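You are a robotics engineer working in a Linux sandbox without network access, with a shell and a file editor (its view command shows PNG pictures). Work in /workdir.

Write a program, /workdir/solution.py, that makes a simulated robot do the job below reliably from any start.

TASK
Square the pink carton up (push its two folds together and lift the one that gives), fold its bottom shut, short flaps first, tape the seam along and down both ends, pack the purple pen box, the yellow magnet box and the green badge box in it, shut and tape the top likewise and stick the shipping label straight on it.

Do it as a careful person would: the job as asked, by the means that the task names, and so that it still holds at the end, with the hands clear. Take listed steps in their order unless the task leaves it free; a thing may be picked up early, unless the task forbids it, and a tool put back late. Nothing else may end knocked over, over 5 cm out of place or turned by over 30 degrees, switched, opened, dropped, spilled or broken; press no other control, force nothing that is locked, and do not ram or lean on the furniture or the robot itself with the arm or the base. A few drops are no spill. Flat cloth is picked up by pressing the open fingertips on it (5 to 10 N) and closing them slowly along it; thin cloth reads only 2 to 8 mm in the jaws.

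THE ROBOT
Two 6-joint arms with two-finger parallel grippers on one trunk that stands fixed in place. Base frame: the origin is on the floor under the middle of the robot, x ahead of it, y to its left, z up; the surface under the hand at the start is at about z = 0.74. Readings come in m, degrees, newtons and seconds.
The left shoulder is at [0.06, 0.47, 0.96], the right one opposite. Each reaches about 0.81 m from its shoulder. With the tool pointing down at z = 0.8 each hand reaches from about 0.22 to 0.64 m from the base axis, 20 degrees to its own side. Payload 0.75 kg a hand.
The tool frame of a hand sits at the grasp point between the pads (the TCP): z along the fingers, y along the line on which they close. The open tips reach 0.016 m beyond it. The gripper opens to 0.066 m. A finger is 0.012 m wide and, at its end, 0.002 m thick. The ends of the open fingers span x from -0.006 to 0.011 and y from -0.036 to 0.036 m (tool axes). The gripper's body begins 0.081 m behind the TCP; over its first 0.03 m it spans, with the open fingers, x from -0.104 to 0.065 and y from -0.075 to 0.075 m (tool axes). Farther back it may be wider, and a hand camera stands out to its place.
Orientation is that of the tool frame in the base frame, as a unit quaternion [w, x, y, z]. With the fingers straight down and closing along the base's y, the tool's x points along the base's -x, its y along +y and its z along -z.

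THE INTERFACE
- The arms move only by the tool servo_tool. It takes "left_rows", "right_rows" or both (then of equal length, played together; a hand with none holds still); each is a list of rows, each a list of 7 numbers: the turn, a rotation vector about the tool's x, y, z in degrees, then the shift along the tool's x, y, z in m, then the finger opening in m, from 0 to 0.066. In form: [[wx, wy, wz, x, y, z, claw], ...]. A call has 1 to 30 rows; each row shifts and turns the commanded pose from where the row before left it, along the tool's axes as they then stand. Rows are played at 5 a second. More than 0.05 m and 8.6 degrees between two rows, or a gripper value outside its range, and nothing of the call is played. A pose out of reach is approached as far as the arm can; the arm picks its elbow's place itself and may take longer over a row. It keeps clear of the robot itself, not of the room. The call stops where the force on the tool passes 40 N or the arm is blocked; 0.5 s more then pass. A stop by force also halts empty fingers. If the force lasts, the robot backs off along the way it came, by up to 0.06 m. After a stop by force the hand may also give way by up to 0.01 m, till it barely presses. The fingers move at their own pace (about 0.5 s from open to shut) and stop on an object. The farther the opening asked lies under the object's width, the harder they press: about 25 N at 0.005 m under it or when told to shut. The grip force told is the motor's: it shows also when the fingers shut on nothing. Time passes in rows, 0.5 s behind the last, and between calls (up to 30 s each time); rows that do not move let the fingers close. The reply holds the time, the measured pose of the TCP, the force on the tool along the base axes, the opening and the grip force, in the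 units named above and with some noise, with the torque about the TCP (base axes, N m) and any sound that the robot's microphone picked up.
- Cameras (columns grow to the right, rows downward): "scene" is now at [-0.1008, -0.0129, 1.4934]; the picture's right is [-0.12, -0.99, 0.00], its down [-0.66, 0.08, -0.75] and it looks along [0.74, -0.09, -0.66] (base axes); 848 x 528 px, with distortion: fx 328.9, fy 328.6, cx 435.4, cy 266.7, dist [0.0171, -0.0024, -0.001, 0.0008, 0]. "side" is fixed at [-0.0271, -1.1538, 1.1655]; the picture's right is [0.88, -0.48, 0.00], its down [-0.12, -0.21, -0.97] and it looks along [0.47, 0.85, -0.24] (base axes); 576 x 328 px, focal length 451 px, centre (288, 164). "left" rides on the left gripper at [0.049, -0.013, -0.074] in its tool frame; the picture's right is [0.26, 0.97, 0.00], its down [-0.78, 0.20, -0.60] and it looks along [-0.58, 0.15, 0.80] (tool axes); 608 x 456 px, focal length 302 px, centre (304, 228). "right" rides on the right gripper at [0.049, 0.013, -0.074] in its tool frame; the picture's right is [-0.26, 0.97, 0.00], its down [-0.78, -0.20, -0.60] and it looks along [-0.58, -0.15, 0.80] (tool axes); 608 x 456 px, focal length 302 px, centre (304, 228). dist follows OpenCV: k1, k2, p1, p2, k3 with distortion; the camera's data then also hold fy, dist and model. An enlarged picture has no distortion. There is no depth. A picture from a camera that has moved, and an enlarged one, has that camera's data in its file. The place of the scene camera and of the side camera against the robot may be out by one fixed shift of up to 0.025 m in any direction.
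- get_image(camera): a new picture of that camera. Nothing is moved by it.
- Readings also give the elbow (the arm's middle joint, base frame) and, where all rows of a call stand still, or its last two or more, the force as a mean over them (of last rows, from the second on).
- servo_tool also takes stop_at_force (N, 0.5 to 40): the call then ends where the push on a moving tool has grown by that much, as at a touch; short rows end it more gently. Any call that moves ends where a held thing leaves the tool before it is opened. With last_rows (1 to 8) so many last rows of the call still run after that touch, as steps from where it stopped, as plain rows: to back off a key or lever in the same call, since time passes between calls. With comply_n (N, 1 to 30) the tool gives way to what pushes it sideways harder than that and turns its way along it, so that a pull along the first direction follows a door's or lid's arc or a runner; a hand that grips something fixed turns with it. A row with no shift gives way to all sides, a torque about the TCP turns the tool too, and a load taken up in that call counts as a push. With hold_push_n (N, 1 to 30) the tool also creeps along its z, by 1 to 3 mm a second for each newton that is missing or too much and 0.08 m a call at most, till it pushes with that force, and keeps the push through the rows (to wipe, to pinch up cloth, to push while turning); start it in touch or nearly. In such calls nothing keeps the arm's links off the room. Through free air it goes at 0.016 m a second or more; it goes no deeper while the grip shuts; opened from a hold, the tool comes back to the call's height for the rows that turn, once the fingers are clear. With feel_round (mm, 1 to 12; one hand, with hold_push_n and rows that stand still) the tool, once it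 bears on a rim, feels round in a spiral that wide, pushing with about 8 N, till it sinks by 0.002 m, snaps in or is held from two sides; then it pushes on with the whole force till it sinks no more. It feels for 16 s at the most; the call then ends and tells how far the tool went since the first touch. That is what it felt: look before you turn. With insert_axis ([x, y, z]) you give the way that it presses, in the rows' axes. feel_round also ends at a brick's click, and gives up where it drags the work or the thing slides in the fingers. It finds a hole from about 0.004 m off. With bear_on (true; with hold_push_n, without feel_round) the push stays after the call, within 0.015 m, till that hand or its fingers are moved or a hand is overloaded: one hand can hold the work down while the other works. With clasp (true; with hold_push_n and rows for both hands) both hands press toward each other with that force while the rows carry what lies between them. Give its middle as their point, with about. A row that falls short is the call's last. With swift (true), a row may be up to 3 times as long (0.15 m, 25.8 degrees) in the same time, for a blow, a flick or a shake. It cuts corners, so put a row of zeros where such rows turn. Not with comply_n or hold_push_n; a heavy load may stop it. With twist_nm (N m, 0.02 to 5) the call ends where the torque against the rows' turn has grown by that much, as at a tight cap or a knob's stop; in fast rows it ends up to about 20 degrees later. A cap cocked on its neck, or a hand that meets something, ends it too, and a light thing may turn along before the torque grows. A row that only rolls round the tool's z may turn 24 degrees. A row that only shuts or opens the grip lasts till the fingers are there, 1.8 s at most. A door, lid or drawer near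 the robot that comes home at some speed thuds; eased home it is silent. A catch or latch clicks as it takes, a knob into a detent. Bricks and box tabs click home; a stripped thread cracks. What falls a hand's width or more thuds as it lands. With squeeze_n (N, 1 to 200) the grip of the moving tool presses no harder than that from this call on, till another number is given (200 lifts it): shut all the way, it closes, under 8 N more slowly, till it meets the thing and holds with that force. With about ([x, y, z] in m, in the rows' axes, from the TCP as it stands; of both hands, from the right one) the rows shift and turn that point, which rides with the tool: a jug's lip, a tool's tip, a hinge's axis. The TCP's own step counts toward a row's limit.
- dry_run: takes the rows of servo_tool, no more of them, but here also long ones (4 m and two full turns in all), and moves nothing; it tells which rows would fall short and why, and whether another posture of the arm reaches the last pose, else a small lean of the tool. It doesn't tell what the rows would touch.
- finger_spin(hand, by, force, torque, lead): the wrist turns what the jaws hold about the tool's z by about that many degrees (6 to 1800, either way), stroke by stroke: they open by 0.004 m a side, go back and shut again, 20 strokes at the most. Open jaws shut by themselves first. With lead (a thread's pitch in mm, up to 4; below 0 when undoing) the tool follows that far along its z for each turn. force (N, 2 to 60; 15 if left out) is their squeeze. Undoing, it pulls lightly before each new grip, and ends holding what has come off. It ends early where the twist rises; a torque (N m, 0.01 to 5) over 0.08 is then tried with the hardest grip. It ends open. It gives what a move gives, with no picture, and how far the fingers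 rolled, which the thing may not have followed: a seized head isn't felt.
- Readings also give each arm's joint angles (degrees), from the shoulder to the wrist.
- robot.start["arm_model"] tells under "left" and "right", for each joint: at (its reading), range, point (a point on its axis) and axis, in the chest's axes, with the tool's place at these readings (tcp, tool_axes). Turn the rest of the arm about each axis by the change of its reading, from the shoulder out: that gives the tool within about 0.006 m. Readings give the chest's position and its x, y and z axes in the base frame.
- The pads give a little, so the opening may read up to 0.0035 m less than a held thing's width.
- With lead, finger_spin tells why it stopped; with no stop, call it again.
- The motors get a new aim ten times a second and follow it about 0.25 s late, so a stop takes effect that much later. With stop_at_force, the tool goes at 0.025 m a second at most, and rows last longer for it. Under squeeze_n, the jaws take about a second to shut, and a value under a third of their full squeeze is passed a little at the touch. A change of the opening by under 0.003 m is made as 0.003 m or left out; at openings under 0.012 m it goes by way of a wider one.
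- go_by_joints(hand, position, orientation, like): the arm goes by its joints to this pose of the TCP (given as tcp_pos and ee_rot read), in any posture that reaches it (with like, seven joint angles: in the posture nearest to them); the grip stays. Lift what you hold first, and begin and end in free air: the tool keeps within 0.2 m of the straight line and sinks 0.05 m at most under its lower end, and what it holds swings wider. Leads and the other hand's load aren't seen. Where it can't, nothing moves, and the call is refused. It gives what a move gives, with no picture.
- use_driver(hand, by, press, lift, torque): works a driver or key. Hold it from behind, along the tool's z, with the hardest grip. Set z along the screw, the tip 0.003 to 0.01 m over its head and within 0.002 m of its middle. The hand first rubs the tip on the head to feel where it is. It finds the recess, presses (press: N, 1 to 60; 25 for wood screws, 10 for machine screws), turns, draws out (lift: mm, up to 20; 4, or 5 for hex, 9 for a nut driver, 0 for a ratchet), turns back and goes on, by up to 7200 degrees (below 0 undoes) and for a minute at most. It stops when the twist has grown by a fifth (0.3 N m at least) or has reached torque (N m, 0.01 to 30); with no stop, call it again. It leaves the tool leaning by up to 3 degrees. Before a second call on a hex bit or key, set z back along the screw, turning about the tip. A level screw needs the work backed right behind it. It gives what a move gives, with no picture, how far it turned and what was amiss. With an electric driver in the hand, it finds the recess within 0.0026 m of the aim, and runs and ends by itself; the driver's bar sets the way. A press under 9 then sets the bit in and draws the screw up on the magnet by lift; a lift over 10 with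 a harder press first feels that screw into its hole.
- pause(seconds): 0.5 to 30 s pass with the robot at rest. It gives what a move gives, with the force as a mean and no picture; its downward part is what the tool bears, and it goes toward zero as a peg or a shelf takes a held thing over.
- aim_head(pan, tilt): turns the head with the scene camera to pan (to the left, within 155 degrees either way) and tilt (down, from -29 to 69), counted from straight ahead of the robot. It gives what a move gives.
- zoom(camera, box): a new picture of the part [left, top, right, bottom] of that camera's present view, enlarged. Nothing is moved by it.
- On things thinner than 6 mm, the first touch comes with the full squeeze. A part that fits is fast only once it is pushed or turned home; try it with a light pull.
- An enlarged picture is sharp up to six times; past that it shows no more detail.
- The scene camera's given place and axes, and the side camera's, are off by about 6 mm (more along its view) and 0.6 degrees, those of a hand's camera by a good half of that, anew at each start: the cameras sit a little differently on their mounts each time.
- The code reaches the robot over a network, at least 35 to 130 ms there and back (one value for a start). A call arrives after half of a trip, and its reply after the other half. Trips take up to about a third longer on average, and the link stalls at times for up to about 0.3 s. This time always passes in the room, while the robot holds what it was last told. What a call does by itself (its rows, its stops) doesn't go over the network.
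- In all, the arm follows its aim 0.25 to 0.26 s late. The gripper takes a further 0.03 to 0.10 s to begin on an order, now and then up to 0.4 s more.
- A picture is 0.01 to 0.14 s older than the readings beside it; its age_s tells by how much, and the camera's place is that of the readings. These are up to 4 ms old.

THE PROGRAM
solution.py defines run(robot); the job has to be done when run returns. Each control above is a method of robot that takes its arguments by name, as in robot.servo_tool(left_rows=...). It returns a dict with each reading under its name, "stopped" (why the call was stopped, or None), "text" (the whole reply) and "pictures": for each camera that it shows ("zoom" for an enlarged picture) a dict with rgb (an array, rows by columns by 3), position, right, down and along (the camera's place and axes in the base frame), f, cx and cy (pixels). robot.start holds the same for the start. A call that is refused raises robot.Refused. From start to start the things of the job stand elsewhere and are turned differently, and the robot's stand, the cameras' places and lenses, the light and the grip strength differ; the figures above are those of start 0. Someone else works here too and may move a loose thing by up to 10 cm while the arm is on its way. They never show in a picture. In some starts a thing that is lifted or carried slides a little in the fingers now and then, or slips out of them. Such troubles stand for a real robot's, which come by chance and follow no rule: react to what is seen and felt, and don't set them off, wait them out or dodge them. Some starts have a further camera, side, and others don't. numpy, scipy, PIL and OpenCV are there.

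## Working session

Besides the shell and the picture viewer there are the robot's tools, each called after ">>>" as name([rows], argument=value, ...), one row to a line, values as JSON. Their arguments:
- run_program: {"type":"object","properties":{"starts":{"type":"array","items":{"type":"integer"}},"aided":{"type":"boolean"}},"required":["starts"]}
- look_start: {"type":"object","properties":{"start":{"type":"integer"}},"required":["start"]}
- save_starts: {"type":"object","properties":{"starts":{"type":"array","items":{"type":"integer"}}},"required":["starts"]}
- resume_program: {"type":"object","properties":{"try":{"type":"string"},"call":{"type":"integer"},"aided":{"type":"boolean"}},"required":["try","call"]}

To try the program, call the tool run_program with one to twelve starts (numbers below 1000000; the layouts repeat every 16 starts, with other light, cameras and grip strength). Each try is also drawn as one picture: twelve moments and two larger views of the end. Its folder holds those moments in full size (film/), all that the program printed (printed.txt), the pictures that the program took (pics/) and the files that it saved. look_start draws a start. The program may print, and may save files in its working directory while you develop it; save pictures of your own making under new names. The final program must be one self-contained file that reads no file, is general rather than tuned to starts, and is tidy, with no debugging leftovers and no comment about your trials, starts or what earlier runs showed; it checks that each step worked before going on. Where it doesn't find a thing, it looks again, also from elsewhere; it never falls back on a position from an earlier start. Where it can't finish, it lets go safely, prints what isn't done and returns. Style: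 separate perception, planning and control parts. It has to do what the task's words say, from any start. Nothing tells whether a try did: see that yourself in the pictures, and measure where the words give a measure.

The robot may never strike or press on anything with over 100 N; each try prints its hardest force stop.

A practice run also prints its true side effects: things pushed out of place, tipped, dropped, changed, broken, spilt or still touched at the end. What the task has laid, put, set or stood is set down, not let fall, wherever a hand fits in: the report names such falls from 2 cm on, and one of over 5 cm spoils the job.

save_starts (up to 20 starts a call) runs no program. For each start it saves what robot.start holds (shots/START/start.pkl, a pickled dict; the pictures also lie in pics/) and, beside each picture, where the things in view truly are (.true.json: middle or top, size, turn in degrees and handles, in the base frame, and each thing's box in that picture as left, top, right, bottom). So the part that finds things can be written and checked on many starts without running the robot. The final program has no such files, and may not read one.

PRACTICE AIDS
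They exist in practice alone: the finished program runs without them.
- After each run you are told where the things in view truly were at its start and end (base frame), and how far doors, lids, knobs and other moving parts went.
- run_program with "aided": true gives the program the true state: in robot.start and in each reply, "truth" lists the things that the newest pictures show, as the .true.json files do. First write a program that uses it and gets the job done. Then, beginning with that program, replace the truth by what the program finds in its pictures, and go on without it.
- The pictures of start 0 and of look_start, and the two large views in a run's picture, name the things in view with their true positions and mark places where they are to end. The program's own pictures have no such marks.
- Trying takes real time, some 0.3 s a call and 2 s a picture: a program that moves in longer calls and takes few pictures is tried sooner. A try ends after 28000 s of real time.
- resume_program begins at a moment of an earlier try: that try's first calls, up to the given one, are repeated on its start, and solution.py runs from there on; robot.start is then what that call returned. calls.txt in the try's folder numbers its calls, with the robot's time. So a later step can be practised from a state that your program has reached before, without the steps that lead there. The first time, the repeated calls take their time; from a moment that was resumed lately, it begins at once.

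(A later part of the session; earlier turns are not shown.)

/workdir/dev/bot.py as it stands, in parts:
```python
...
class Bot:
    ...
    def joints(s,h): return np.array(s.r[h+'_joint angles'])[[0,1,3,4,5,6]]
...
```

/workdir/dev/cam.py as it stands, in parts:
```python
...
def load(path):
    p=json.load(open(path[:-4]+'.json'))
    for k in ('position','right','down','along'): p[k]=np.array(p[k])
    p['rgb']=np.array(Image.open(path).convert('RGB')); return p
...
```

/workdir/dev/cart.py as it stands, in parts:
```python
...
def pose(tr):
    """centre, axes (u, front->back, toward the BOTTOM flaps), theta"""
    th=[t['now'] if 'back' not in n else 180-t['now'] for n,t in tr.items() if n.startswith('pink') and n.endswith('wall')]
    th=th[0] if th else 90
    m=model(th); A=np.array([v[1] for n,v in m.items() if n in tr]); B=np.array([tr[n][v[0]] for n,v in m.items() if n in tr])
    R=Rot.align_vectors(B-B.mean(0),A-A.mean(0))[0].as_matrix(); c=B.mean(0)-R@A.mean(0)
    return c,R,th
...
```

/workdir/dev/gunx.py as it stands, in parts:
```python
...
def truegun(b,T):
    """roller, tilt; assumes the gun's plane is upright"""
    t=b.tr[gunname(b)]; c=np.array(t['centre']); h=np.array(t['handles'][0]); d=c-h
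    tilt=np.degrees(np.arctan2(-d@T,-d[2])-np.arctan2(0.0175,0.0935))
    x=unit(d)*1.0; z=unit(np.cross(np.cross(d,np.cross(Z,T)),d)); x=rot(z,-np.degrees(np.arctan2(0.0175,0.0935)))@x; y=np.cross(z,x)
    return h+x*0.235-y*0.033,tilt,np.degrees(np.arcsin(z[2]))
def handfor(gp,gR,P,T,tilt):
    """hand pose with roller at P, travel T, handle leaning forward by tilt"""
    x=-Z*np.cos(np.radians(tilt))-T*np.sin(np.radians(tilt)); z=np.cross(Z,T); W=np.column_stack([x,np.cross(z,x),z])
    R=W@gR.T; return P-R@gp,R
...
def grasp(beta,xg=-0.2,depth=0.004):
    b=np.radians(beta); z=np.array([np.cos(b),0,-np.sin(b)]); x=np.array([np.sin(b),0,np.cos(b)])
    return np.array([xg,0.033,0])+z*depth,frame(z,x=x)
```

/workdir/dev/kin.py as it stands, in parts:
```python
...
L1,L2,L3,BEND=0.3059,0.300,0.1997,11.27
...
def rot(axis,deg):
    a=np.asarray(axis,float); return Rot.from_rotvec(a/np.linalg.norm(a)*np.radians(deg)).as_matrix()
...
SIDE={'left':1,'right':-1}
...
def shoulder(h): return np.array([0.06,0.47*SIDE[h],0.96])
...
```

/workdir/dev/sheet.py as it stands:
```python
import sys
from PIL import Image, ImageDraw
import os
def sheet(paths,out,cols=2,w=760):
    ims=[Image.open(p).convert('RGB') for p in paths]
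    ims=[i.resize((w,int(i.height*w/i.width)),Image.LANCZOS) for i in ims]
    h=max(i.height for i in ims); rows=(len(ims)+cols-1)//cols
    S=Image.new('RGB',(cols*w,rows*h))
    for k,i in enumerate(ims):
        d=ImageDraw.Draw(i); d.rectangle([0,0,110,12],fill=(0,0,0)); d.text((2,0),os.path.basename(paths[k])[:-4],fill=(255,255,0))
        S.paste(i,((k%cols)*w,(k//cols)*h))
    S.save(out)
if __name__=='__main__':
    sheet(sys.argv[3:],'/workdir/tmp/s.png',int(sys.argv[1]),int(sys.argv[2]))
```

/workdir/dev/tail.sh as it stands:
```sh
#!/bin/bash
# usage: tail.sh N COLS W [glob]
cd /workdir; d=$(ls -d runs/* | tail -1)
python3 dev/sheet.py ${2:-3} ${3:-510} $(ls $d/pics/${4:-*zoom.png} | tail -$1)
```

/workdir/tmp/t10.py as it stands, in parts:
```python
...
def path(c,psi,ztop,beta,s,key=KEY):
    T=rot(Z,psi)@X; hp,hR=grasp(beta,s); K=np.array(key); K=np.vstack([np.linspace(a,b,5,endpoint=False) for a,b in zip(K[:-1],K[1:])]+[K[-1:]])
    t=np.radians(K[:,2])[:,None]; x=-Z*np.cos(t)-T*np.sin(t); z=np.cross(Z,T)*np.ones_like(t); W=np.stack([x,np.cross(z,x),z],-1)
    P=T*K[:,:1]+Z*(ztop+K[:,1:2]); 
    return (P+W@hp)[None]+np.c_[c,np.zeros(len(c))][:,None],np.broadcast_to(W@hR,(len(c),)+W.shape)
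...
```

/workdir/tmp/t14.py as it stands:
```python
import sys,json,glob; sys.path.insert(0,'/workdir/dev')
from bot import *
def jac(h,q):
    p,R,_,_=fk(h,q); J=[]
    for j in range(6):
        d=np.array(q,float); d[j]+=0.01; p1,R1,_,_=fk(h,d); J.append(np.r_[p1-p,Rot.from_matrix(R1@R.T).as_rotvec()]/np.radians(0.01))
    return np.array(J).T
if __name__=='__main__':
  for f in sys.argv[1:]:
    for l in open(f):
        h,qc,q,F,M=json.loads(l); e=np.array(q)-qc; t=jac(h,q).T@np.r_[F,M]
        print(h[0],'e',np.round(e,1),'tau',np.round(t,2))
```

```bash
cd /workdir
wc -l runs/*/joints.log; cat > tmp/t16.py <<'E'
import sys,json,glob; sys.path.insert(0,'/workdir/dev')
from bot import *
from scipy.optimize import least_squares
def chain(h,q):
    s=SIDE[h]; o=shoulder(h); A=[];O=[]
    A.append(-s*Z);O.append(o); R=rot(Z,-s*q[0]); A.append(R@Y);O.append(o); R=R@rot(Y,q[1]); e=o+R@rot(Y,BEND)@Z*L1
    A.append(R@Y);O.append(e); R=R@rot(Y,q[2]); w=e+R@Z*L2
    A.append(-s*R@Z);O.append(w); R=R@rot(Z,-s*q[3]); A.append(R@Y);O.append(w); R=R@rot(Y,q[4]); A.append(-s*R@Z);O.append(w); R=R@rot(Z,-s*q[5])
    return np.array(A),np.array(O),w+R@Z*L3,R,e,w
D=[]
for f in sorted(glob.glob('runs/*/joints.log')):
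    for l in open(f):
        h,qc,q,F,M=json.loads(l); A,O,p,R,e,w=chain(h,q)
        tau=np.einsum('ij,ij->i',A,np.cross(p-O,F)+M)
        g=lambda P,n:np.r_[np.einsum('ij,ij->i',A,np.cross(P-O,-Z))[:n],np.zeros(6-n)]
        D.append((f[5:16],h,np.radians(np.array(q)-qc),tau,np.array([g(e,2),g(w,3),g(p,6),g(p+R[:,0]*.1,6)-g(p,6)]),np.array(q)))
print(len(D))
for key in [None,'049_start11','049_start4/']:
  for h in SIDE:
    S=[d for d in D if d[1]==h and (key is None or d[0]==key)]
    print(key,h,len(S))
    for j in range(6):
        Xm=np.array([np.r_[d[3][j],d[4][:,j],1] for d in S]); y=np.array([d[2][j] for d in S])
        r=least_squares(lambda x:np.r_[Xm@x-y,x[1:5]*1e-3],np.zeros(6),loss='cauchy',f_scale=0.002)
        res=np.degrees(Xm@r.x-y)
        print('  q%d K %.1f'%(j+1,1/r.x[0]),'sag deg/m',np.round(np.degrees(r.x[1:5]),2),'c %.2f'%np.degrees(r.x[5]),'mad %.2f'%np.median(abs(res)),'tau sd %.2f'%Xm[:,0].std(),'med|tau| %.2f'%np.median(abs(Xm[:,0])))
E
python3 tmp/t16.py
```

```text
   13 runs/045_start11/joints.log
   13 runs/046_start11/joints.log
   12 runs/047_start11/joints.log
   14 runs/048_start11/joints.log
  116 runs/049_start11/joints.log
  109 runs/049_start4/joints.log
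  277 total
277
None left 135
  q1 K 642.2 sag deg/m [0. 0. 0. 0.] c 0.06 mad 0.20 tau sd 0.77 med|tau| 0.18
  q2 K 303.0 sag deg/m [-3.42  0.69  2.78  0.98] c -0.22 mad 0.38 tau sd 2.60 med|tau| 0.36
  q3 K 172.3 sag deg/m [-0.    0.42  2.35 -1.97] c -0.45 mad 0.28 tau sd 1.36 med|tau| 0.54
  q4 K 213.6 sag deg/m [-0.    0.    3.12 -0.61] c -0.06 mad 0.18 tau sd 0.46 med|tau| 0.08
  q5 K 1964.1 sag deg/m [ 0.   -0.    0.47 -0.61] c -0.06 mad 0.19 tau sd 1.04 med|tau| 0.63
  q6 K 28.1 sag deg/m [-0.    0.   -0.   -1.51] c 0.10 mad 0.21 tau sd 0.14 med|tau| 0.03
None right 142
  q1 K 254.7 sag deg/m [0. 0. 0. 0.] c -0.02 mad 0.29 tau sd 0.71 med|tau| 0.22
  q2 K 102.8 sag deg/m [-11.33  14.26  -2.85   0.36] c -2.33 mad 0.51 tau sd 1.20 med|tau| 0.43
  q3 K 99.1 sag deg/m [ 0.   11.92  0.67  1.8 ] c -3.27 mad 0.56 tau sd 1.07 med|tau| 0.68
  q4 K 125.8 sag deg/m [ 0.   -0.    4.18 -1.43] c -0.12 mad 0.34 tau sd 0.37 med|tau| 0.12
  q5 K 22324.0 sag deg/m [ 0.   -0.    0.23  0.1 ] c -0.03 mad 0.21 tau sd 0.74 med|tau| 0.59
  q6 K -74.6 sag deg/m [-0.    0.    0.    1.32] c 0.11 mad 0.33 tau sd 0.21 med|tau| 0.04
049_start11 left 66
  q1 K 1589.1 sag deg/m [0. 0. 0. 0.] c 0.02 mad 0.15 tau sd 0.85 med|tau| 0.17
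  q2 K 241.2 sag deg/m [-0.57  3.33 -4.67  3.28] c 1.55 mad 0.34 tau sd 2.19 med|tau| 0.33
  q3 K 146.5 sag deg/m [-0.    2.37  0.14  0.86] c -0.11 mad 0.22 tau sd 1.05 med|tau| 0.54
  q4 K 171.7 sag deg/m [-0.   -0.    3.   -1.81] c -0.02 mad 0.14 tau sd 0.62 med|tau| 0.08
  q5 K 1080.8 sag deg/m [ 0.    0.    0.72 -0.57] c -0.10 mad 0.16 tau sd 1.19 med|tau| 0.63
  q6 K 27.5 sag deg/m [ 0. -0.  0. -2.] c 0.07 mad 0.24 tau sd 0.16 med|tau| 0.03
049_start11 right 50
  q1 K 3502.8 sag deg/m [0. 0. 0. 0.] c 0.14 mad 0.25 tau sd 0.46 med|tau| 0.14
  q2 K 72.2 sag deg/m [-17.11  20.3   -5.35   2.83] c -3.12 mad 0.38 tau sd 0.42 med|tau| 0.35
  q3 K 98.9 sag deg/m [-0.    4.51  2.02  1.59] c -1.47 mad 0.34 tau sd 0.71 med|tau| 0.62
  q4 K -221.1 sag deg/m [-0.   -0.    2.73 -2.73] c 0.01 mad 0.11 tau sd 0.13 med|tau| 0.11
  q5 K 1056.8 sag deg/m [-0.   -0.    2.12 -1.57] c 0.02 mad 0.18 tau sd 0.65 med|tau| 0.62
  q6 K 11.4 sag deg/m [-0.   -0.   -0.   -2.71] c 0.08 mad 0.18 tau sd 0.03 med|tau| 0.02
049_start4/ left 62
  q1 K 633.8 sag deg/m [0. 0. 0. 0.] c 0.10 mad 0.22 tau sd 0.68 med|tau| 0.18
  q2 K 308.8 sag deg/m [-2.96  0.62  2.76 -0.49] c -0.41 mad 0.40 tau sd 2.10 med|tau| 0.35
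  q3 K 258.4 sag deg/m [ 0.   -1.04  2.77 -1.33] c -0.21 mad 0.26 tau sd 0.86 med|tau| 0.45
  q4 K 119.2 sag deg/m [ 0.   -0.    3.07  2.65] c -0.22 mad 0.23 tau sd 0.18 med|tau| 0.07
  q5 K 2852.5 sag deg/m [-0.   -0.    0.55 -0.95] c -0.01 mad 0.16 tau sd 0.88 med|tau| 0.63
  q6 K 43.5 sag deg/m [-0.   -0.    0.   -0.55] c 0.14 mad 0.16 tau sd 0.06 med|tau| 0.03
049_start4/ right 47
  q1 K 2792.2 sag deg/m [0. 0. 0. 0.] c -0.18 mad 0.21 tau sd 0.48 med|tau| 0.16
  q2 K 208.5 sag deg/m [-19.39  17.66   1.4   -2.88] c -4.62 mad 0.40 tau sd 0.43 med|tau| 0.33
  q3 K 164.9 sag deg/m [ 0.   -3.6   3.82 -3.42] c 0.31 mad 0.37 tau sd 0.71 med|tau| 0.56
  q4 K -211.5 sag deg/m [-0.    0.    2.86  6.71] c -0.62 mad 0.34 tau sd 0.12 med|tau| 0.10
  q5 K 805.0 sag deg/m [-0.   -0.    0.01  0.87] c -0.08 mad 0.18 tau sd 0.67 med|tau| 0.67
  q6 K 13.6 sag deg/m [-0.    0.   -0.    0.07] c 0.20 mad 0.26 tau sd 0.04 med|tau| 0.03
```

```bash
cd /workdir; python3 tmp/t14.py runs/047_start11/joints.log; echo; python3 tmp/t14.py runs/049_start11/joints.log | head -40; cat runs/049_start11/solution.py
```

```text
l e [ 0.3 -2.8  1.  -2.5 -3.3  2. ] tau [ 0.93 -8.01 -4.49 -0.78 -0.64  0.03]
r e [-0.4  2.5 -1.8 -1.1  0.6  1.8] tau [-0.51  2.73  0.86 -0.17  1.24  0.28]
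r e [-0.4  2.1 -1.2 -1.4 -0.1  1.6] tau [ 1.23  1.91  1.76 -1.01 -1.01  0.09]
r e [-0.2  2.1 -1.6 -1.7 -0.4  2.5] tau [ 1.3   2.35  2.03 -0.86 -1.21  0.11]
r e [-0.1  3.9 -2.3 -2.  -0.3  2.4] tau [-1.55  3.68  1.28 -0.58  1.47  0.11]
r e [-1.1  3.8 -2.4 -2.3 -0.   1. ] tau [-2.54  3.26  0.39 -0.71  2.03 -0.55]
r e [-2.1  3.6 -2.4 -2.3 -0.   0.7] tau [-2.76  2.84  0.01 -0.7   2.03 -0.73]
r e [-2.6  3.4 -2.3 -2.4  0.   0.7] tau [-3.23  2.94 -0.09 -0.72  2.19 -0.84]
r e [-2.3  3.6 -1.6 -2.1  0.   0.4] tau [-2.03  3.77  1.47 -1.35  1.11 -0.77]
r e [-2.1  4.2 -2.6 -2.2 -0.2  1.3] tau [-2.45  3.38  0.56 -0.79  1.79 -0.62]
r e [-1.6  3.6 -1.9 -1.5 -0.2  1.1] tau [-2.02  3.39  0.87 -0.7   1.5  -0.3 ]
r e [-0.5  3.8 -2.2 -1.5 -0.3  2.5] tau [-1.03  3.46  1.36 -0.5   1.11  0.17]

l e [-0.4  0.5 -0.2  0.6 -0.3 -0.5] tau [-0.04 -0.3  -0.24 -0.07 -0.01 -0.03]
r e [-0.3  0.7 -0.4  0.5 -0.2 -0.3] tau [ 0.   -0.38 -0.35 -0.16 -0.04 -0.02]
l e [ 0.1  1.8  0.6 -0.  -0.2  0.1] tau [ 0.08  0.54  0.11  0.11 -0.25  0.08]
r e [ 0.2  1.7  0.6  0.2  0.  -0.3] tau [-0.04  0.6   0.42  0.09 -0.07  0.03]
l e [-0.   1.4  0.9  0.4 -0.6 -0.4] tau [ 0.44  0.03 -0.89 -0.1  -0.69 -0.04]
r e [ 0.3  1.4  0.6  0.5 -0.4 -0.1] tau [ 0.53  0.21 -0.84 -0.01 -0.79 -0.02]
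l e [0.2 1.3 1.  0.3 0.  0.3] tau [ 0.12  0.4   0.3   0.15 -0.02  0.06]
r e [0.1 1.  0.9 0.4 0.1 0. ] tau [-0.02  0.31  0.31  0.11  0.05  0.04]
l e [-0.2  0.7 -0.4  0.5  0.1 -0.1] tau [ 0.   -0.38 -0.29 -0.08  0.01  0.05]
r e [ 0.1  0.5 -0.3  0.9  0.2  0.2] tau [ 0.05 -0.29 -0.31 -0.12 -0.08  0.02]
l e [-0.4  1.3  0.2  0.5  0.2  0. ] tau [ 0.33  0.24 -0.46 -0.05 -0.4   0.04]
r e [-0.6  1.2  0.2  0.4 -0.1  0. ] tau [ 0.27  0.06 -0.67 -0.14 -0.4   0.05]
l e [-0.4  0.3  0.9  0.3  0.   0. ] tau [-0.56  0.03  0.7   0.13  0.64  0.02]
r e [-0.4  0.3  1.1  0.1 -0.2  0. ] tau [-0.55 -0.01  0.79  0.13  0.73  0.02]
l e [-0.1  0.4  0.2  0.  -0.4  0.1] tau [ 0.04 -0.34 -0.21 -0.06  0.03  0.02]
r e [0.4 0.5 0.  0.  0.1 0.1] tau [ 0.08 -0.36 -0.26 -0.02 -0.01  0.  ]
l e [ 0.4  1.7  0.6 -0.1 -0.2  0.5] tau [ 0.31  0.27 -0.74  0.03 -0.57  0.02]
r e [ 0.4  2.  -0.3 -0.   0.5  0.2] tau [ 0.27  0.09 -0.93  0.   -0.6   0.  ]
l e [-0.4  1.7  0.5 -0.   0.4 -0.2] tau [-0.09  0.77  0.47 -0.07  0.04 -0.02]
r e [-0.3  1.5  1.6 -0.2 -0.3  0.2] tau [-0.04  0.76  0.61 -0.05  0.18 -0.02]
l e [ 0.1  0.1  0.6 -0.2 -0.7 -0.6] tau [ 0.03 -0.29 -0.34  0.09 -0.04 -0.04]
r e [ 0.2  0.6  0.1 -0.1 -0.5 -0.4] tau [ 0.03 -0.26 -0.29  0.06 -0.04 -0.03]
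l e [ 0.1  1.4  1.1 -0.5  0.  -0.7] tau [-0.1   0.43  0.15 -0.16 -0.13 -0.01]
r e [ 0.1  1.3  1.1 -0.4 -0.5 -0.5] tau [-0.03  0.42  0.26 -0.12 -0.1  -0.01]
l e [ 0.5  0.7  0.9 -0.5 -0.  -0.2] tau [ 0.46  0.19  0.78 -0.09  0.67 -0.06]
r e [ 0.3  0.5  1.4 -0.4 -0.1 -0.4] tau [ 0.41  0.23  0.83 -0.09  0.71  0.01]
l e [ 0.1  1.2  0.6  0.2 -0.2  0.6] tau [ 0.11  0.01 -0.74 -0.05 -0.65  0.01]
r e [-0.4  1.7 -0.1  0.5 -0.2  0. ] tau [ 0.14 -0.16 -1.01 -0.06 -0.83  0.01]
l e [ 0.2  0.2  1.6 -0.2 -0.3  0.5] tau [ 0.06  0.27  0.99  0.1   0.79 -0.  ]
r e [ 0.4  0.3  1.4 -0.2  0.1  0.4] tau [-0.19  0.52  1.22  0.02  0.89  0.03]
l e [-0.3  1.9  0.2  0.3 -0.  -0.3] tau [ 0.22  0.04 -0.97 -0.1  -0.77 -0.03]
r e [-0.3  1.6  0.1  0.5  0.4 -0.1] tau [ 0.11 -0.06 -0.9  -0.12 -0.68 -0.03]
l e [ 0.4  0.4  1.1 -0.3 -0.1  0.5] tau [0.03 0.58 1.21 0.11 0.89 0.02]
r e [ 0.5  0.4  1.5 -0.3 -0.3  0.4] tau [0.04 0.54 1.3  0.12 0.97 0.03]
l e [-0.2  0.9 -0.  -0.4  0.3  0.4] tau [-0.05  0.23  0.54 -0.06  0.6   0.01]
r e [-0.2  0.6  0.8 -0.3  0.2  0.3] tau [ 0.1   0.75  1.14 -0.05  0.96  0.05]
l e [-0.3  0.9  0.4  0.7 -0.1  0.3] tau [ 0.31 -0.25 -0.6   0.01 -0.52  0.02]
r e [-0.2  0.4  0.2  0.5 -0.   0. ] tau [ 0.09 -0.44 -0.45 -0.08 -0.26 -0.01]
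l e [ 0.2  2.1 -0.6 -0.   0.4  0.1] tau [ 0.19 -0.37 -1.1  -0.06 -0.94  0.02]
r e [ 0.2  1.9 -0.1 -0.  -0.   0.1] tau [ 0.14 -0.38 -1.16 -0.07 -1.    0.06]
import sys; sys.path.insert(0,'/workdir/dev')
from bot import *
from geo import *
def run(robot):
    b=Bot(robot); rng=np.random.default_rng(1)
    def ok(q):
        p,R,e,w=fk('left',q); return p[2]>0.93 and 0.25<p[0]<0.62 and p[1]>0.17 and w[2]>0.97 and q[2]>15 and p[2]<1.25 and np.linalg.norm(w-shoulder('left'))>0.22
    q=np.array([30,10,80,0,70,0.])
    for h in SIDE: b.jump(h,*fk(h,q)[:2],like=q)
    for k in range(50):
        while True:
            n=np.clip(q+rng.normal(size=6)*[15,25,25,35,30,40],[0,-20,15,-110,15,-150],[45,60,140,110,100,150])
            if all(ok(q+(n-q)*t) for t in np.linspace(0.1,1,10)): break
        m=int(np.ceil(np.abs(n-q).sum()/9))
        b.move(**{h:[fk(h,q+(n-q)*t)[:2] for t in np.linspace(0,1,m+1)[1:]] for h in SIDE},v=0.24,w=42,hold=3)
        q=n
    # press on the table
    for x,ln in ((0.36,0),(0.5,0),(0.42,45)):
        R=frame(lean(X,ln),x=-X-Z*0.1); P=np.array([x,0.40,0.757])
        b.jump('left',P+Z*0.12,R,[0,20,90,0,60,0]); b.move(left=(P+Z*0.03,R,0.03),hold=3)
        for d in (0,0.006,0.012,0.02,0.03 if ln else 0.022,0.012,0.0,-0.03): b.move(left=(P-Z*d,R),hold=3); b.show('d%.0f'%(d*1000),['left'])Exception ignored on flushing sys.stdout:
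BrokenPipeError: [Errno 32] Broken pipe
```

```bash
cd /workdir; cat > dev/core.py <<'E'
from collections import namedtuple

import cv2
import numpy as np
from scipy.spatial.transform import Rotation

X, Y, Z = np.eye(3)
HANDS = {'left': 1, 'right': -1}
OPEN, SHUT, TIP = 0.066, 0.0, 0.016


class Trouble(Exception):
    """A step did not work, and the job cannot go on."""


# ---------------------------------------------------------------- geometry

def unit(v):
    v = np.asarray(v, float)
    return v / np.linalg.norm(v)


def rot(axis, degrees):
    x, y, z = unit(axis)
    k = np.array([[0, -z, y], [z, 0, -x], [-y, x, 0]])
    a = np.radians(degrees)
    return np.eye(3) + np.sin(a) * k + (1 - np.cos(a)) * k @ k


def sind(a):
    return np.sin(np.radians(a))


def cosd(a):
    return np.cos(np.radians(a))


def wrap(a, period=360):
    return (a + period / 2) % period - period / 2


def heading(v):
    return np.degrees(np.arctan2(v[1], v[0]))


def along(degrees):
    return np.array([cosd(degrees), sind(degrees), 0])


def rotvec(R):
    return Rotation.from_matrix(R).as_rotvec(degrees=True)


def turned(v):
    return Rotation.from_rotvec(v, degrees=True).as_matrix()


def angle_between(A, B):
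    return np.linalg.norm(rotvec(A.T @ B))


def slerp(A, B, t):
    return A @ turned(rotvec(A.T @ B) * t)


def frame(z, x=None, y=None):
    """Tool axes with the fingers along z, and x or y as near to the given direction as may be."""
    z = unit(z)
    x = np.cross(y, z) if x is None else np.asarray(x, float)
    x = unit(x - z * (x @ z))
    return np.column_stack([x, np.cross(z, x), z])


def leaning(direction, lean):
    """Tool axes with the fingers lean degrees from straight down toward direction, the hand's camera below."""
    return frame(direction * sind(lean) - Z * cosd(lean), x=-direction * cosd(lean) - Z * sind(lean))


# -------------------------------------------------------------- kinematics

UPPER_ARM, FOREARM, WRIST, ELBOW_BEND = 0.3059, 0.300, 0.1997, 11.27
JOINT_RANGE = np.array([[-175, 175], [-104, 70], [25, 178], [-175, 175], [-105, 126], [-175, 175]], float)
JOINT_STIFFNESS = np.array([45, 250, 230, 35, 70, 35])     # N m per radian
JOINT_LAG = np.array([0.25, 0.5, 0.45, 0.25, 0.25, 0.25])  # degrees by which friction holds a joint back
LINK_WEIGHTS = (7.5, 4.0, 1.8)                             # N at the elbow, the wrist and the TCP


def shoulder(hand):
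    return np.array([0.06, 0.47 * HANDS[hand], 0.96])


def chain(hand, q):
    """The joints' axes, a point on each, and the pose of the TCP."""
    s, base = HANDS[hand], shoulder(hand)
    waist = rot(Z, -s * q[0])
    elbow = base + waist @ rot(Y, q[1] + ELBOW_BEND) @ Z * UPPER_ARM
    arm = waist @ rot(Y, q[1] + q[2])
    wrist = elbow + arm @ Z * FOREARM
    rolled = arm @ rot(Z, -s * q[3])
    R = rolled @ rot(Y, q[4]) @ rot(Z, -s * q[5])
    axes = np.array([-s * Z, waist @ Y, waist @ Y, -s * arm @ Z, rolled @ Y, -s * R @ Z])
    return axes, np.array([base, base, elbow, wrist, wrist, wrist]), wrist + R @ Z * WRIST, R


def forward(hand, q):
    return chain(hand, q)[2:]


def inverse(hand, p, R, near):
    """The joint angles for a pose, with the wrist turned most like in near; None if it is out of reach."""
    s = HANDS[hand]
    w = p - R @ Z * WRIST - shoulder(hand)
    d = np.linalg.norm(w)
    if not 0.05 < d < UPPER_ARM + FOREARM:
        return None
    upper = np.degrees(np.arccos((UPPER_ARM ** 2 + d * d - FOREARM ** 2) / (2 * UPPER_ARM * d)))
    lower = np.degrees(np.arccos((FOREARM ** 2 + d * d - UPPER_ARM ** 2) / (2 * FOREARM * d)))
    slope = np.degrees(np.arccos(w[2] / d))
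    arm = [-s * heading(w), slope - upper - ELBOW_BEND, upper + lower + ELBOW_BEND]
    M = (rot(Z, heading(w)) @ rot(Y, slope + lower)).T @ R
    bend, first, last = np.degrees(np.arccos(np.clip(M[2, 2], -1, 1))), heading(M[:, 2]), heading([-M[2, 0], M[2, 1]])
    options = [np.array(arm + [wrap(-s * (first + flip)), sign * bend, wrap(-s * (last + flip))])
               for flip, sign in ((0, 1), (180, -1))]
    return min(options, key=lambda q: np.abs(q - near)[3:].sum())


def joint_room(q):
    """Degrees left to the nearest end of a joint's range."""
    return -90.0 if q is None else np.minimum(q - JOINT_RANGE[:, 0], JOINT_RANGE[:, 1] - q).min()


def give(hand, q, loads):
    """Degrees by which the joints yield to the arm's weight and to loads: (point in the tool's axes, force)."""
    axes, points, p, R = chain(hand, q)
    forces = [(at, -weight * Z, joints) for at, weight, joints in zip((points[2], points[3], p), LINK_WEIGHTS, (2, 3, 6))]
    forces += [(p + R @ at, force, 6) for at, force in loads]
    torque = sum((axes * np.cross(at - points, force)).sum(1) * (np.arange(6) < joints) for at, force, joints in forces)
    return np.degrees(torque / JOINT_STIFFNESS)


# ------------------------------------------------------------- arm control

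Way = namedtuple('Way', 'p R grip push', defaults=(None, None, None, None))
Way.__doc__ = """Where the TCP is to be, the opening, and the force to be put on what it touches; None keeps a value."""


class Arm:
    """What one arm has been told, and how its soft joints are allowed for."""

    def __init__(self, hand, reading):
        self.hand = hand
        self.read(reading)
        self.grip = OPEN
        self.contact = Z * TIP
        self.load = []
        self.restart()

    def read(self, reading):
        w, x, y, z = reading[self.hand + '_ee_rot']
        self.p = np.array(reading[self.hand + '_tcp_pos'])
        self.R = Rotation.from_quat([x, y, z, w]).as_matrix()
        self.q = np.array(reading[self.hand + '_joint angles'])[[0, 1, 3, 4, 5, 6]]
        self.gap = reading[self.hand + '_finger_gap']
        self.force = np.array(reading.get(self.hand + '_mean force', reading[self.hand + '_force']))

    def restart(self):
        """Take the pose that is read for the commanded one, as the robot does at the start and after a stop."""
        self.aim = (self.p, self.R)
        self.way = Way(self.p, self.R, self.grip, np.zeros(3))
        self.joints, self.drag, self.trim = self.q, np.zeros(6), np.zeros(6)

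    @property
    def tip(self):
        return self.p + self.R @ self.contact

    def aim_at(self, way):
        """The pose to command so that the arm comes to rest at way."""
        q = inverse(self.hand, way.p, way.R, self.joints)
        if joint_room(q) < 0:
            raise Trouble(f'the {self.hand} arm does not reach {np.round(way.p, 3)}')
        self.drag = np.clip(self.drag + (q - self.joints) / 0.4, -1, 1)
        self.joints, self.way = q, way
        wanted = q - give(self.hand, q, self.load + [(self.contact, -way.push)]) + self.drag * JOINT_LAG + self.trim
        return forward(self.hand, np.clip(wanted, JOINT_RANGE[:, 0] - [0, 0, 8, 0, 0, 0], JOINT_RANGE[:, 1]))


def filled(way, before):
    return Way(*(old if new is None else new for new, old in zip(Way(*way), before)))


def between(a, b, t):
    return Way(a.p + (b.p - a.p) * t, slerp(a.R, b.R, t), b.grip, a.push + (np.asarray(b.push) - a.push) * t)


class Arms:
    """Moves both arms through poses in the base frame."""

    ROW_TIME, ROWS_A_CALL, ROW_SHIFT, ROW_TURN = 0.2, 30, 0.048, 8.3

    def __init__(self, robot):
        self.robot = robot
        self.arm = {hand: Arm(hand, robot.start) for hand in HANDS}
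        self.sounds = ''

    def __getitem__(self, hand):
        return self.arm[hand]

    def call(self, name, **arguments):
        reply = getattr(self.robot, name)(**arguments)
        if 'left_tcp_pos' in reply:
            for arm in self.arm.values():
                arm.read(reply)
        self.sounds += ''.join(line for line in reply['text'].split('\n') if line.startswith('heard'))
        if reply.get('stopped'):
            for arm in self.arm.values():
                arm.restart()
        return reply

    def jump(self, hand, p, R, like):
        """Go by the joints, through free air, to the posture most like the given one."""
        arm = self[hand]
        arm.joints, arm.trim = inverse(hand, p, R, np.array(like, float)), np.zeros(6)
        if arm.joints is None:
            raise Trouble(f'the {hand} arm does not reach {np.round(p, 3)}')
        arm.drag = np.sign(arm.joints - arm.q)
        arm.aim = arm.aim_at(Way(p, R, arm.grip, np.zeros(3)))
        x, y, z, w = Rotation.from_matrix(arm.aim[1]).as_quat().tolist()
        reply = self.call('go_by_joints', hand=hand, position=arm.aim[0].tolist(), orientation=[w, x, y, z],
                          like=np.insert(arm.joints, 2, 0).tolist())
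        return not reply['stopped']

    def move(self, speed=0.15, turn=38, rest=1, options=None, **ways):
        """Take each named hand through its list of ways, both in step. False if the robot stopped on the way."""
        ways = {hand: w if isinstance(w, list) else [w] for hand, w in ways.items()}
        aims = {hand: [] for hand in ways}
        for k in range(max(map(len, ways.values()))):
            legs = {hand: (self[hand].way, filled(w[min(k, len(w) - 1)], self[hand].way)) for hand, w in ways.items()}
            seconds = max(max(np.linalg.norm(b.p - a.p) / speed, angle_between(a.R, b.R) / turn,
                              np.linalg.norm(b.push - a.push) / 10) for a, b in legs.values())
            steps = max(1, int(np.ceil(seconds / self.ROW_TIME - 1e-6)))
            for i in range(1, steps + 1):
                for hand, (a, b) in legs.items():
                    aims[hand].append((*self[hand].aim_at(between(a, b, i / steps)), b.grip))
        return self.play({hand: a + a[-1:] * rest for hand, a in aims.items()}, options or {})

    def play(self, aims, options):
        rows = {hand: [] for hand in aims}
        for targets in zip(*aims.values()):
            pairs = [(self[hand], target) for hand, target in zip(aims, targets)]
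            parts = int(np.ceil(max(max(np.linalg.norm(p - arm.aim[0]) / self.ROW_SHIFT,
                                        angle_between(arm.aim[1], R) / self.ROW_TURN, 1) for arm, (p, R, _) in pairs)))
            for arm, (p, R, grip) in pairs:
                (p0, R0), step = arm.aim, rotvec(arm.aim[1].T @ R) / parts
                rows[arm.hand] += [[*step.tolist(), *((R0 @ turned(step * i)).T @ (p - p0) / parts).tolist(), float(grip)]
                                   for i in range(parts)]
                arm.aim, arm.grip = (p, R), grip
        for first in range(0, len(next(iter(rows.values()))), self.ROWS_A_CALL):
            batch = {hand + '_rows': r[first:first + self.ROWS_A_CALL] for hand, r in rows.items()}
            if self.call('servo_tool', **batch, **options)['stopped']:
                return False
        return True

    def settle(self, *hands):
        """In free air: take up what is left between the wanted and the read pose."""
        for hand in hands:
            self[hand].trim += np.clip(self[hand].joints - self[hand].q, -3, 3) * 0.8
        return self.move(**{hand: Way() for hand in hands})

    def shift(self, hand, by, **how):
        return self.move(**{hand: Way(self[hand].way.p + by)}, **how)

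    def fingers(self, hand, opening, squeeze=200):
        return self.move(**{hand: Way(grip=opening)}, rest=0, options={'squeeze_n': squeeze})
E
cat > dev/lab.py <<'E'
from core import *
import pickle, json
import cart, gunx, geo
np.set_printoptions(precision=3,suppress=True,linewidth=200)
mm=lambda v:np.round(np.asarray(v)*1000).astype(int)
class Lab(Arms):
    def __init__(s,robot,state=None):
        super().__init__(robot); s.n=0; s.mem={}; s.pics={}; s.tr={t['name']:t for t in robot.start.get('truth',[])}; s.seen=dict(s.tr); s.t=0
        if state:
            d=pickle.load(open(state,'rb')); s.n,s.mem=d['n'],d['mem']
            if 'arm' in d: s.arm=d['arm']
            else:
                for h in HANDS:
                    s[h].aim=d['cmd'][h]; s[h].grip=d['grip'][h]; s[h].way=Way(*d['cmd'][h],d['grip'][h],np.zeros(3))
    def mark(s,name):
        pickle.dump(dict(arm=s.arm,n=s.n,mem=s.mem),open(name+'.pkl','wb')); print('MARK',name,'call',s.n,'t',s.t)
    def call(s,name,**kw):
        k=len(s.sounds); r=super().call(name,**kw); s.n+=1; s.t=r.get('t',s.t)
        if 'truth' in r: s.tr={t['name']:t for t in r['truth']}; s.seen.update(s.tr)
        if r.get('stopped'): print('   STOP',r['stopped'][:150])
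        odd=[l[:160] for l in r['text'].split('\n') if name in('servo_tool','go_by_joints') and not l.startswith(('left_','right_','chest','head','t:','left joints','right joints','stops so far','stopped'))]
        if odd: print('   NOTE',odd)
        return r
    def pos(s,h): return s[h].p
    def ori(s,h): return s[h].R
    def show(s,tag='',hands=HANDS):
        for h in hands:
            a=s[h]; print(f'{tag:9s}{h[0].upper()}',mm(a.p),'err',mm(a.p-a.way.p),'dq',np.round(a.q-a.joints,1),'F',np.round(a.force).astype(int),'gap %.0f'%(a.gap*1000),'q',np.round(a.q).astype(int))
    def image(s,cam):
        p=s.call('get_image',camera=cam)['pictures'][cam]; s.pics[cam]=p; return p
    def zoom(s,cam,P,half):
        if cam not in s.pics: s.pics[cam]=s.robot.start['pictures'][cam] if cam in s.robot.start.get('pictures',{}) else s.image(cam)
        p=s.pics[cam]; d=np.array(P)-p['position']; k=p['f']/(d@p['along'])
        u,v=p['cx']+k*d@p['right'], p['cy']+k*d@p['down']
        H,W=p['rgb'].shape[:2]; hh=min(half*k,H/2-1); w=hh*W/H
        u=np.clip(u,w,W-w); v=np.clip(v,hh,H-hh)
        return s.call('zoom',camera=cam,box=[int(u-w),int(v-hh),int(u+w),int(v+hh)])['pictures']['zoom']
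    def look(s,*a,**k): return cart.look(s,*a,**k)
E
cat > solution.py <<'E'
import sys; sys.path.insert(0,'/workdir/dev')
from lab import *
def run(robot):
    b=Lab(robot,'/workdir/runs/047_start11/near.pkl')
    gp,gR,c,u=[b.mem[k] for k in ('gp','gR','c','u')]; a=np.cross(Z,u); B=np.array([u,a,Z]); r=b['right']
    b.image('scene'); b.image('side')
    r.contact=gp; r.load=[(gp+gR@[-0.12,0.045,0],-4.5*Z)]
    def way(P,tilt,push=(0,0,0)): return Way(*gunx.handfor(gp,gR,c+B.T@(np.array(P)/1000),-u,tilt),None,B.T@np.array(push,float))
    def see(tag,at=0.1):
        b.zoom('side',c+u*at+Z*0.04,0.13); cc,R,th=cart.pose(b.tr); P,tl,ro=gunx.truegun(b,-u)
        print(tag,'true',mm(B@(P-cc)),'read',mm(B@(r.tip-cc)),'dq',np.round(r.q-r.joints,1),'F',np.round(B@r.force).astype(int),'tilt %.1f roll %.1f'%(tl,ro),'mv',mm(B@(cc-c))[:2])
        return B@(P-cc)*1000,tl,ro
    w=way([160,0,40],4); b.jump('right',w.p,w.R,r.q); see('jump')
    b.move(right=way([150,0,20],2)); see('mv'); b.settle('right'); p,tl,ro=see('settled')
    o=np.array([150,0,20])-p
    b.move(right=way(o+[136,0,15],2)); see('touch')
    for N in (2,4,6):
        b.move(right=way(o+[134-4*N,0,15],2-N*1.0,[-N,0,0]),speed=0.04); see('N%d'%N)
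    b.mark('pressed')
E
```

```text
(no output)
```

>>> resume_program(try="047_start11", call=140, aided=true)

```text
start 11: the program ran to its end; ended at 271 s after 16 calls; force stops 0; side effects: order carton back bottom is still touched; order carton front bottom is still touched; order gun is still touched; picture: runs/050_start11/film.png
truly, at the start (base frame, m): pink carton middle [0.461, -0.084, 0.742], turned -97.0 degrees; purple pen box middle [0.489, 0.245, 0.755], turned -160.0 degrees; pink carton inside top [0.417, -0.079, 0.828], turned -97.0 degrees; yellow magnet box middle [0.353, 0.112, 0.756], turned 101.0 degrees; green badge box middle [0.497, 0.152, 0.758], turned 174.0 degrees; shipping label middle [0.648, 0.115, 0.815], turned -118.0 degrees; pink carton front bottom flap middle [0.368, -0.073, 0.742], turned to 0.0 degrees (shut 90.0, open 0.0); pink carton left bottom flap middle [0.376, -0.038, 0.749], turned to 0.0 degrees (shut 90.0, open 0.0); pink carton back bottom flap middle [0.347, -0.241, 0.752], turned to 0.0 degrees (shut 90.0, open 0.0); pink carton left wall middle [0.466, -0.05, 0.749], turned to 2.0 degrees (shut 90.0, open 0.0); pink carton back wall middle [0.44, -0.253, 0.752], turned to 178.0 degrees (shut 90.0, open 0.0); pink carton left top flap middle [0.555, -0.061, 0.749], turned to 0.0 degrees (shut 90.0, open 0.0); pink carton front top flap middle [0.554, -0.096, 0.742], turned to 0.0 degrees (shut 90.0, open 0.0); pink carton back top flap middle [0.533, -0.265, 0.752], turned to 0.0 degrees (shut 90.0, open 0.0)
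truly, at the end (base frame, m): pink carton middle [0.422, -0.202, 0.876], turned -3.0 degrees; purple pen box middle [0.489, 0.245, 0.755], turned -160.0 degrees; pink carton inside top [0.426, -0.115, 0.921], turned -3.0 degrees; yellow magnet box middle [0.352, 0.118, 0.756], turned 103.0 degrees; green badge box middle [0.481, 0.143, 0.758], turned 173.0 degrees; shipping label middle [0.648, 0.115, 0.815], turned -118.0 degrees; pink carton left bottom flap middle [0.351, -0.113, 0.923], turned to 90.0 degrees (shut 90.0, open 0.0); pink carton back bottom flap middle [0.435, -0.072, 0.927], turned to 90.3 degrees (shut 90.0, open 0.0); pink carton front bottom flap middle [0.424, -0.159, 0.927], turned to 90.3 degrees (shut 90.0, open 0.0); teal tape gun middle [0.601, -0.116, 1.032], turned -4.0 degrees; pink carton left wall middle [0.308, -0.109, 0.876], turned to 87.7 degrees (shut 90.0, open 0.0); pink carton back wall middle [0.437, -0.029, 0.876], turned to 92.3 degrees (shut 90.0, open 0.0); pink carton right bottom flap middle [0.508, -0.118, 0.923], turned to 90.0 degrees (shut 90.0, open 0.0); pink carton left top flap middle [0.309, -0.109, 0.786], turned to 1.2 degrees (shut 90.0, open 0.0); pink carton back top flap middle [0.438, -0.026, 0.783], turned to -3.2 degrees (shut 90.0, open 0.0); pink carton right wall middle [0.551, -0.121, 0.876], turned to 87.7 degrees (shut 90.0, open 0.0)
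truly, parts that move: pink carton front bottom flap turns from 90 (shut) to 0 (open) degrees: 0 at the start, 0 to 90.3 on the way, 90.3 at the end; pink carton left bottom flap turns from 90 (shut) to 0 (open) degrees: 0 at the start, 0 to 90 on the way, 90 at the end; pink carton back bottom flap turns from 90 (shut) to 0 (open) degrees: 0 at the start, 0 to 90.3 on the way, 90.3 at the end; pink carton left wall turns from 90 (shut) to 0 (open) degrees: 2 at the start, 2 to 87.7 on the way, 87.7 at the end; pink carton back wall turns from 90 (shut) to 0 (open) degrees: 178 at the start, 92.3 to 178 on the way, 92.3 at the end; pink carton left top flap turns from 90 (shut) to 0 (open) degrees: 0 at the start, 0 to 1.2 on the way, 1.2 at the end; pink carton front top flap turns from 90 (shut) to 0 (open) degrees: 0 at the start, 0 to 7.2 on the way, 7.2 at the end; pink carton back top flap turns from 90 (shut) to 0 (open) degrees: 0 at the start, -3.2 to 0 on the way, -3.2 at the end
jump true [156  12  36] read [157  11  34] dq [-0.1  0.9 -0.3  0.6  0.   0.3] F [ 8  2 -4] tilt 2.7 roll -0.6 mv [ 1 -9]
mv true [148  13  17] read [149  11  17] dq [-0.2  0.7 -0.2  0.7  0.  -0.1] F [ 5  2 -5] tilt 1.5 roll -1.1 mv [ 1 -9]
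settled true [147  12  17] read [149  10  17] dq [-0.1  0.7 -0.2  0.4  0.  -0. ] F [ 5  2 -5] tilt 1.5 roll -0.6 mv [ 1 -9]
   NOTE ['heard: rip']
touch true [137  -1  17] read [138  -3  17] dq [-0.1  0.4 -0.4  0.  -0.3 -0. ] F [ 8  2 -4] tilt 2.1 roll -0.6 mv [  1 -10]
N2 true [137  -2  16] read [128  -4  18] dq [-0.3 -0.1  0.3  0.2 -0.3 -0.6] F [ 9  1 -5] tilt 3.3 roll -0.6 mv [  1 -10]
N4 true [138   2  13] read [115  -1  18] dq [ 0.2 -0.1  0.5  0.1 -0.2 -0.1] F [10  0 -4] tilt 4.7 roll -0.7 mv [  1 -10]
   NOTE ['heard: rip']
N6 true [137   9  10] read [100   7  17] dq [ 0.9 -0.1  0.8  0.5 -0.4 -0.1] F [10  1 -5] tilt 6.5 roll -0.8 mv [  1 -10]
MARK pressed call 156 t 270.9
```

```bash
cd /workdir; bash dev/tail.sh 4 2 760
```

```text
(no output)
```

View /workdir/tmp/s.png

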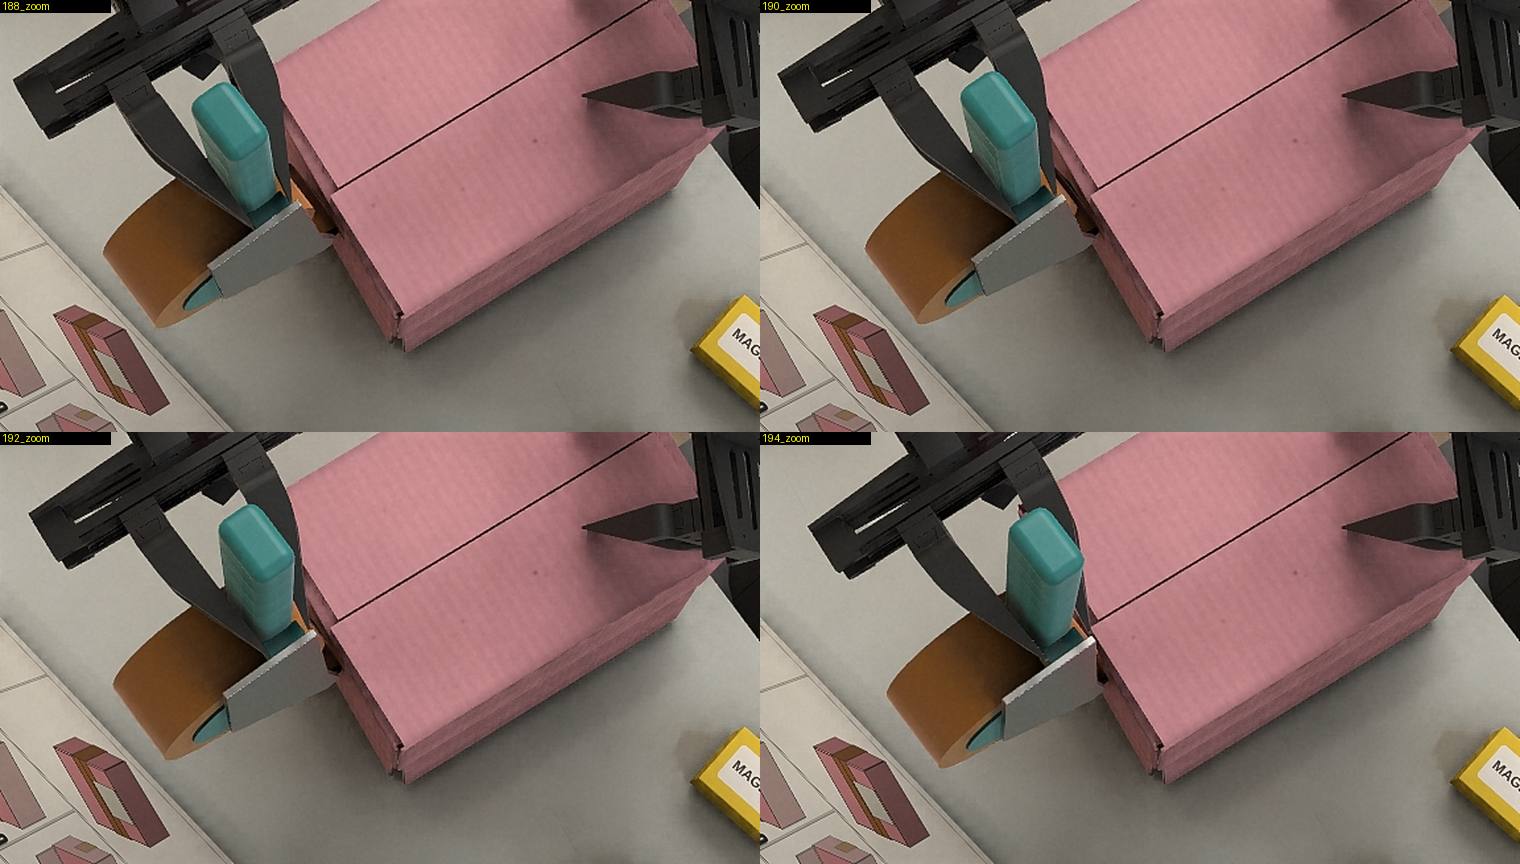

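```bash
cd /workdir; cat > tmp/t17.py <<'E'
import sys; sys.path.insert(0,'/workdir/dev')
from lab import *
def score(cx,cy,hd,t1,t2,beta,top,show=False):
    hp,hR=gunx.grasp(beta,-0.19); gR=hR.T; gp=-gR@hp
    u=along(hd-180); c=np.array([cx,cy,top]); q=np.array([-11,10,105,-170,-60,-10.]); out=[]
    pts=[(0.15,-0.05,t1),(0.11,-0.05,t1-6),(0.12,0.0,t1*0.7),(0.09,0.0,0),(0.0,0.0,30),(-0.11,0,45),(-0.15,0.0,t2),(-0.15,-0.07,t2),(-0.11,-0.07,t2+6),(-0.13,-0.07,30),(-0.18,-0.03,30)]
    q=np.array([20,30,60,100,-70,-60.]) 
    best=-99
    for q0 in ([20,30,60,100,-70,-60.],[20,30,60,-100,70,120.]):
        q=np.array(q0); out=[]
        for l,z,t in pts:
            p,R=gunx.handfor(gp,gR,c+u*l+Z*z,-u,t); q1=inverse('right',p,R,q)
            if q1 is None: out.append((-90,None)); continue
            out.append((min(joint_room(q1),abs(q1[4])-8,60-np.abs(q1-q).max() if out else 99),q1)); q=q1
        s=min(o[0] for o in out)
        if show:
            for pt,o in zip(pts,out): print(pt,round(o[0]),None if o[1] is None else np.round(o[1]))
        best=max(best,s)
    return best
if __name__=='__main__':
  for t1 in (-15,-30,-40):
    print('t1',t1)
    for cx in (0.39,0.42):
      for cy in (-0.06,-0.11,-0.16):
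        print(cx,cy,' '.join('%d:%3d'%(hd,min(score(cx,cy,hd,t1,66,88,top) for top in (0.929,0.85))) for hd in (150,160,170,180,190)))
  score(0.42,-0.11,170,-30,66,88,0.85,True)
E
python3 tmp/t17.py
```

```text
t1 -15
0.39 -0.06 150:-20 160: -3 170:  3 180:-90 190:-90
0.39 -0.11 150:-13 160: -5 170:  1 180: -9 190:-91
0.39 -0.16 150: -7 160: -9 170: -3 180:-15 190:-95
0.42 -0.06 150:-16 160: -1 170:  0 180:-90 190:-90
0.42 -0.11 150: -9 160: -1 170: -1 180:-90 190:-90
0.42 -0.16 150: -7 160: -1 170: -6 180:-90 190:-95
t1 -30
0.39 -0.06 150:-20 160: -3 170:  2 180:-90 190:-90
0.39 -0.11 150:-13 160: -5 170:  1 180:-90 190:-90
0.39 -0.16 150: -7 160: -9 170: -3 180:-90 190:-95
0.42 -0.06 150:-16 160: -1 170:-90 180:-90 190:-90
0.42 -0.11 150: -9 160: -1 170:-90 180:-90 190:-90
0.42 -0.16 150: -7 160: -1 170:-90 180:-90 190:-94
t1 -40
0.39 -0.06 150:-20 160: -3 170:-90 180:-90 190:-90
0.39 -0.11 150:-13 160: -5 170:-90 180:-90 190:-90
0.39 -0.16 150: -7 160: -9 170: -3 180:-90 190:-93
0.42 -0.06 150:-16 160: -1 170:-90 180:-90 190:-90
0.42 -0.11 150: -9 160: -1 170:-90 180:-90 190:-90
0.42 -0.16 150: -7 160: -1 170:-90 180:-90 190:-94
(0.15, -0.05, -30) -90 None
(0.11, -0.05, -36) -79 [ 12.  67.  39.  94.  69. -71.]
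(0.12, 0.0, -21.0) 19 [ 13.  51.  55.  95.  68. -85.]
(0.09, 0.0, 0) 25 [  18.   31.   87.  102.   64. -120.]
(0.0, 0.0, 30) 1 [  35.    8.  127.  125.   58. -174.]
(-0.11, 0, 45) -260 [ 63.   0. 145. 161.  55. 145.]
(-0.15, 0.0, 66) -273 [  86.   12.  148. -171.   69.  111.]
(-0.15, -0.07, 66) 3 [  86.   30.  146. -172.   85.  113.]
(-0.11, -0.07, 72) -4 [  79.   35.  145. -179.   89.  108.]
(-0.13, -0.07, 30) -276 [ 57.  12. 145. 156.  66. 159.]
(-0.18, -0.03, 30) 7 [ 69.   1. 147. 168.  56. 156.]
(0.15, -0.05, -30) -90 None
(0.11, -0.05, -36) -79 [ 12.  67.  39. -86. -69. 109.]
(0.12, 0.0, -21.0) 19 [ 13.  51.  55. -85. -68.  95.]
(0.09, 0.0, 0) 25 [ 18.  31.  87. -78. -64.  60.]
(0.0, 0.0, 30) 6 [ 35.   8. 127. -55. -58.   6.]
(-0.11, 0, 45) 20 [ 63.   0. 145. -19. -55. -35.]
(-0.15, 0.0, 66) 26 [ 86.  12. 148.   9. -69. -69.]
(-0.15, -0.07, 66) 20 [ 86.  30. 146.   8. -85. -67.]
(-0.11, -0.07, 72) 16 [ 79.  35. 145.   1. -89. -72.]
(-0.13, -0.07, 30) 9 [ 57.  12. 145. -24. -66. -21.]
(-0.18, -0.03, 30) 31 [ 69.   1. 147. -12. -56. -24.]
```

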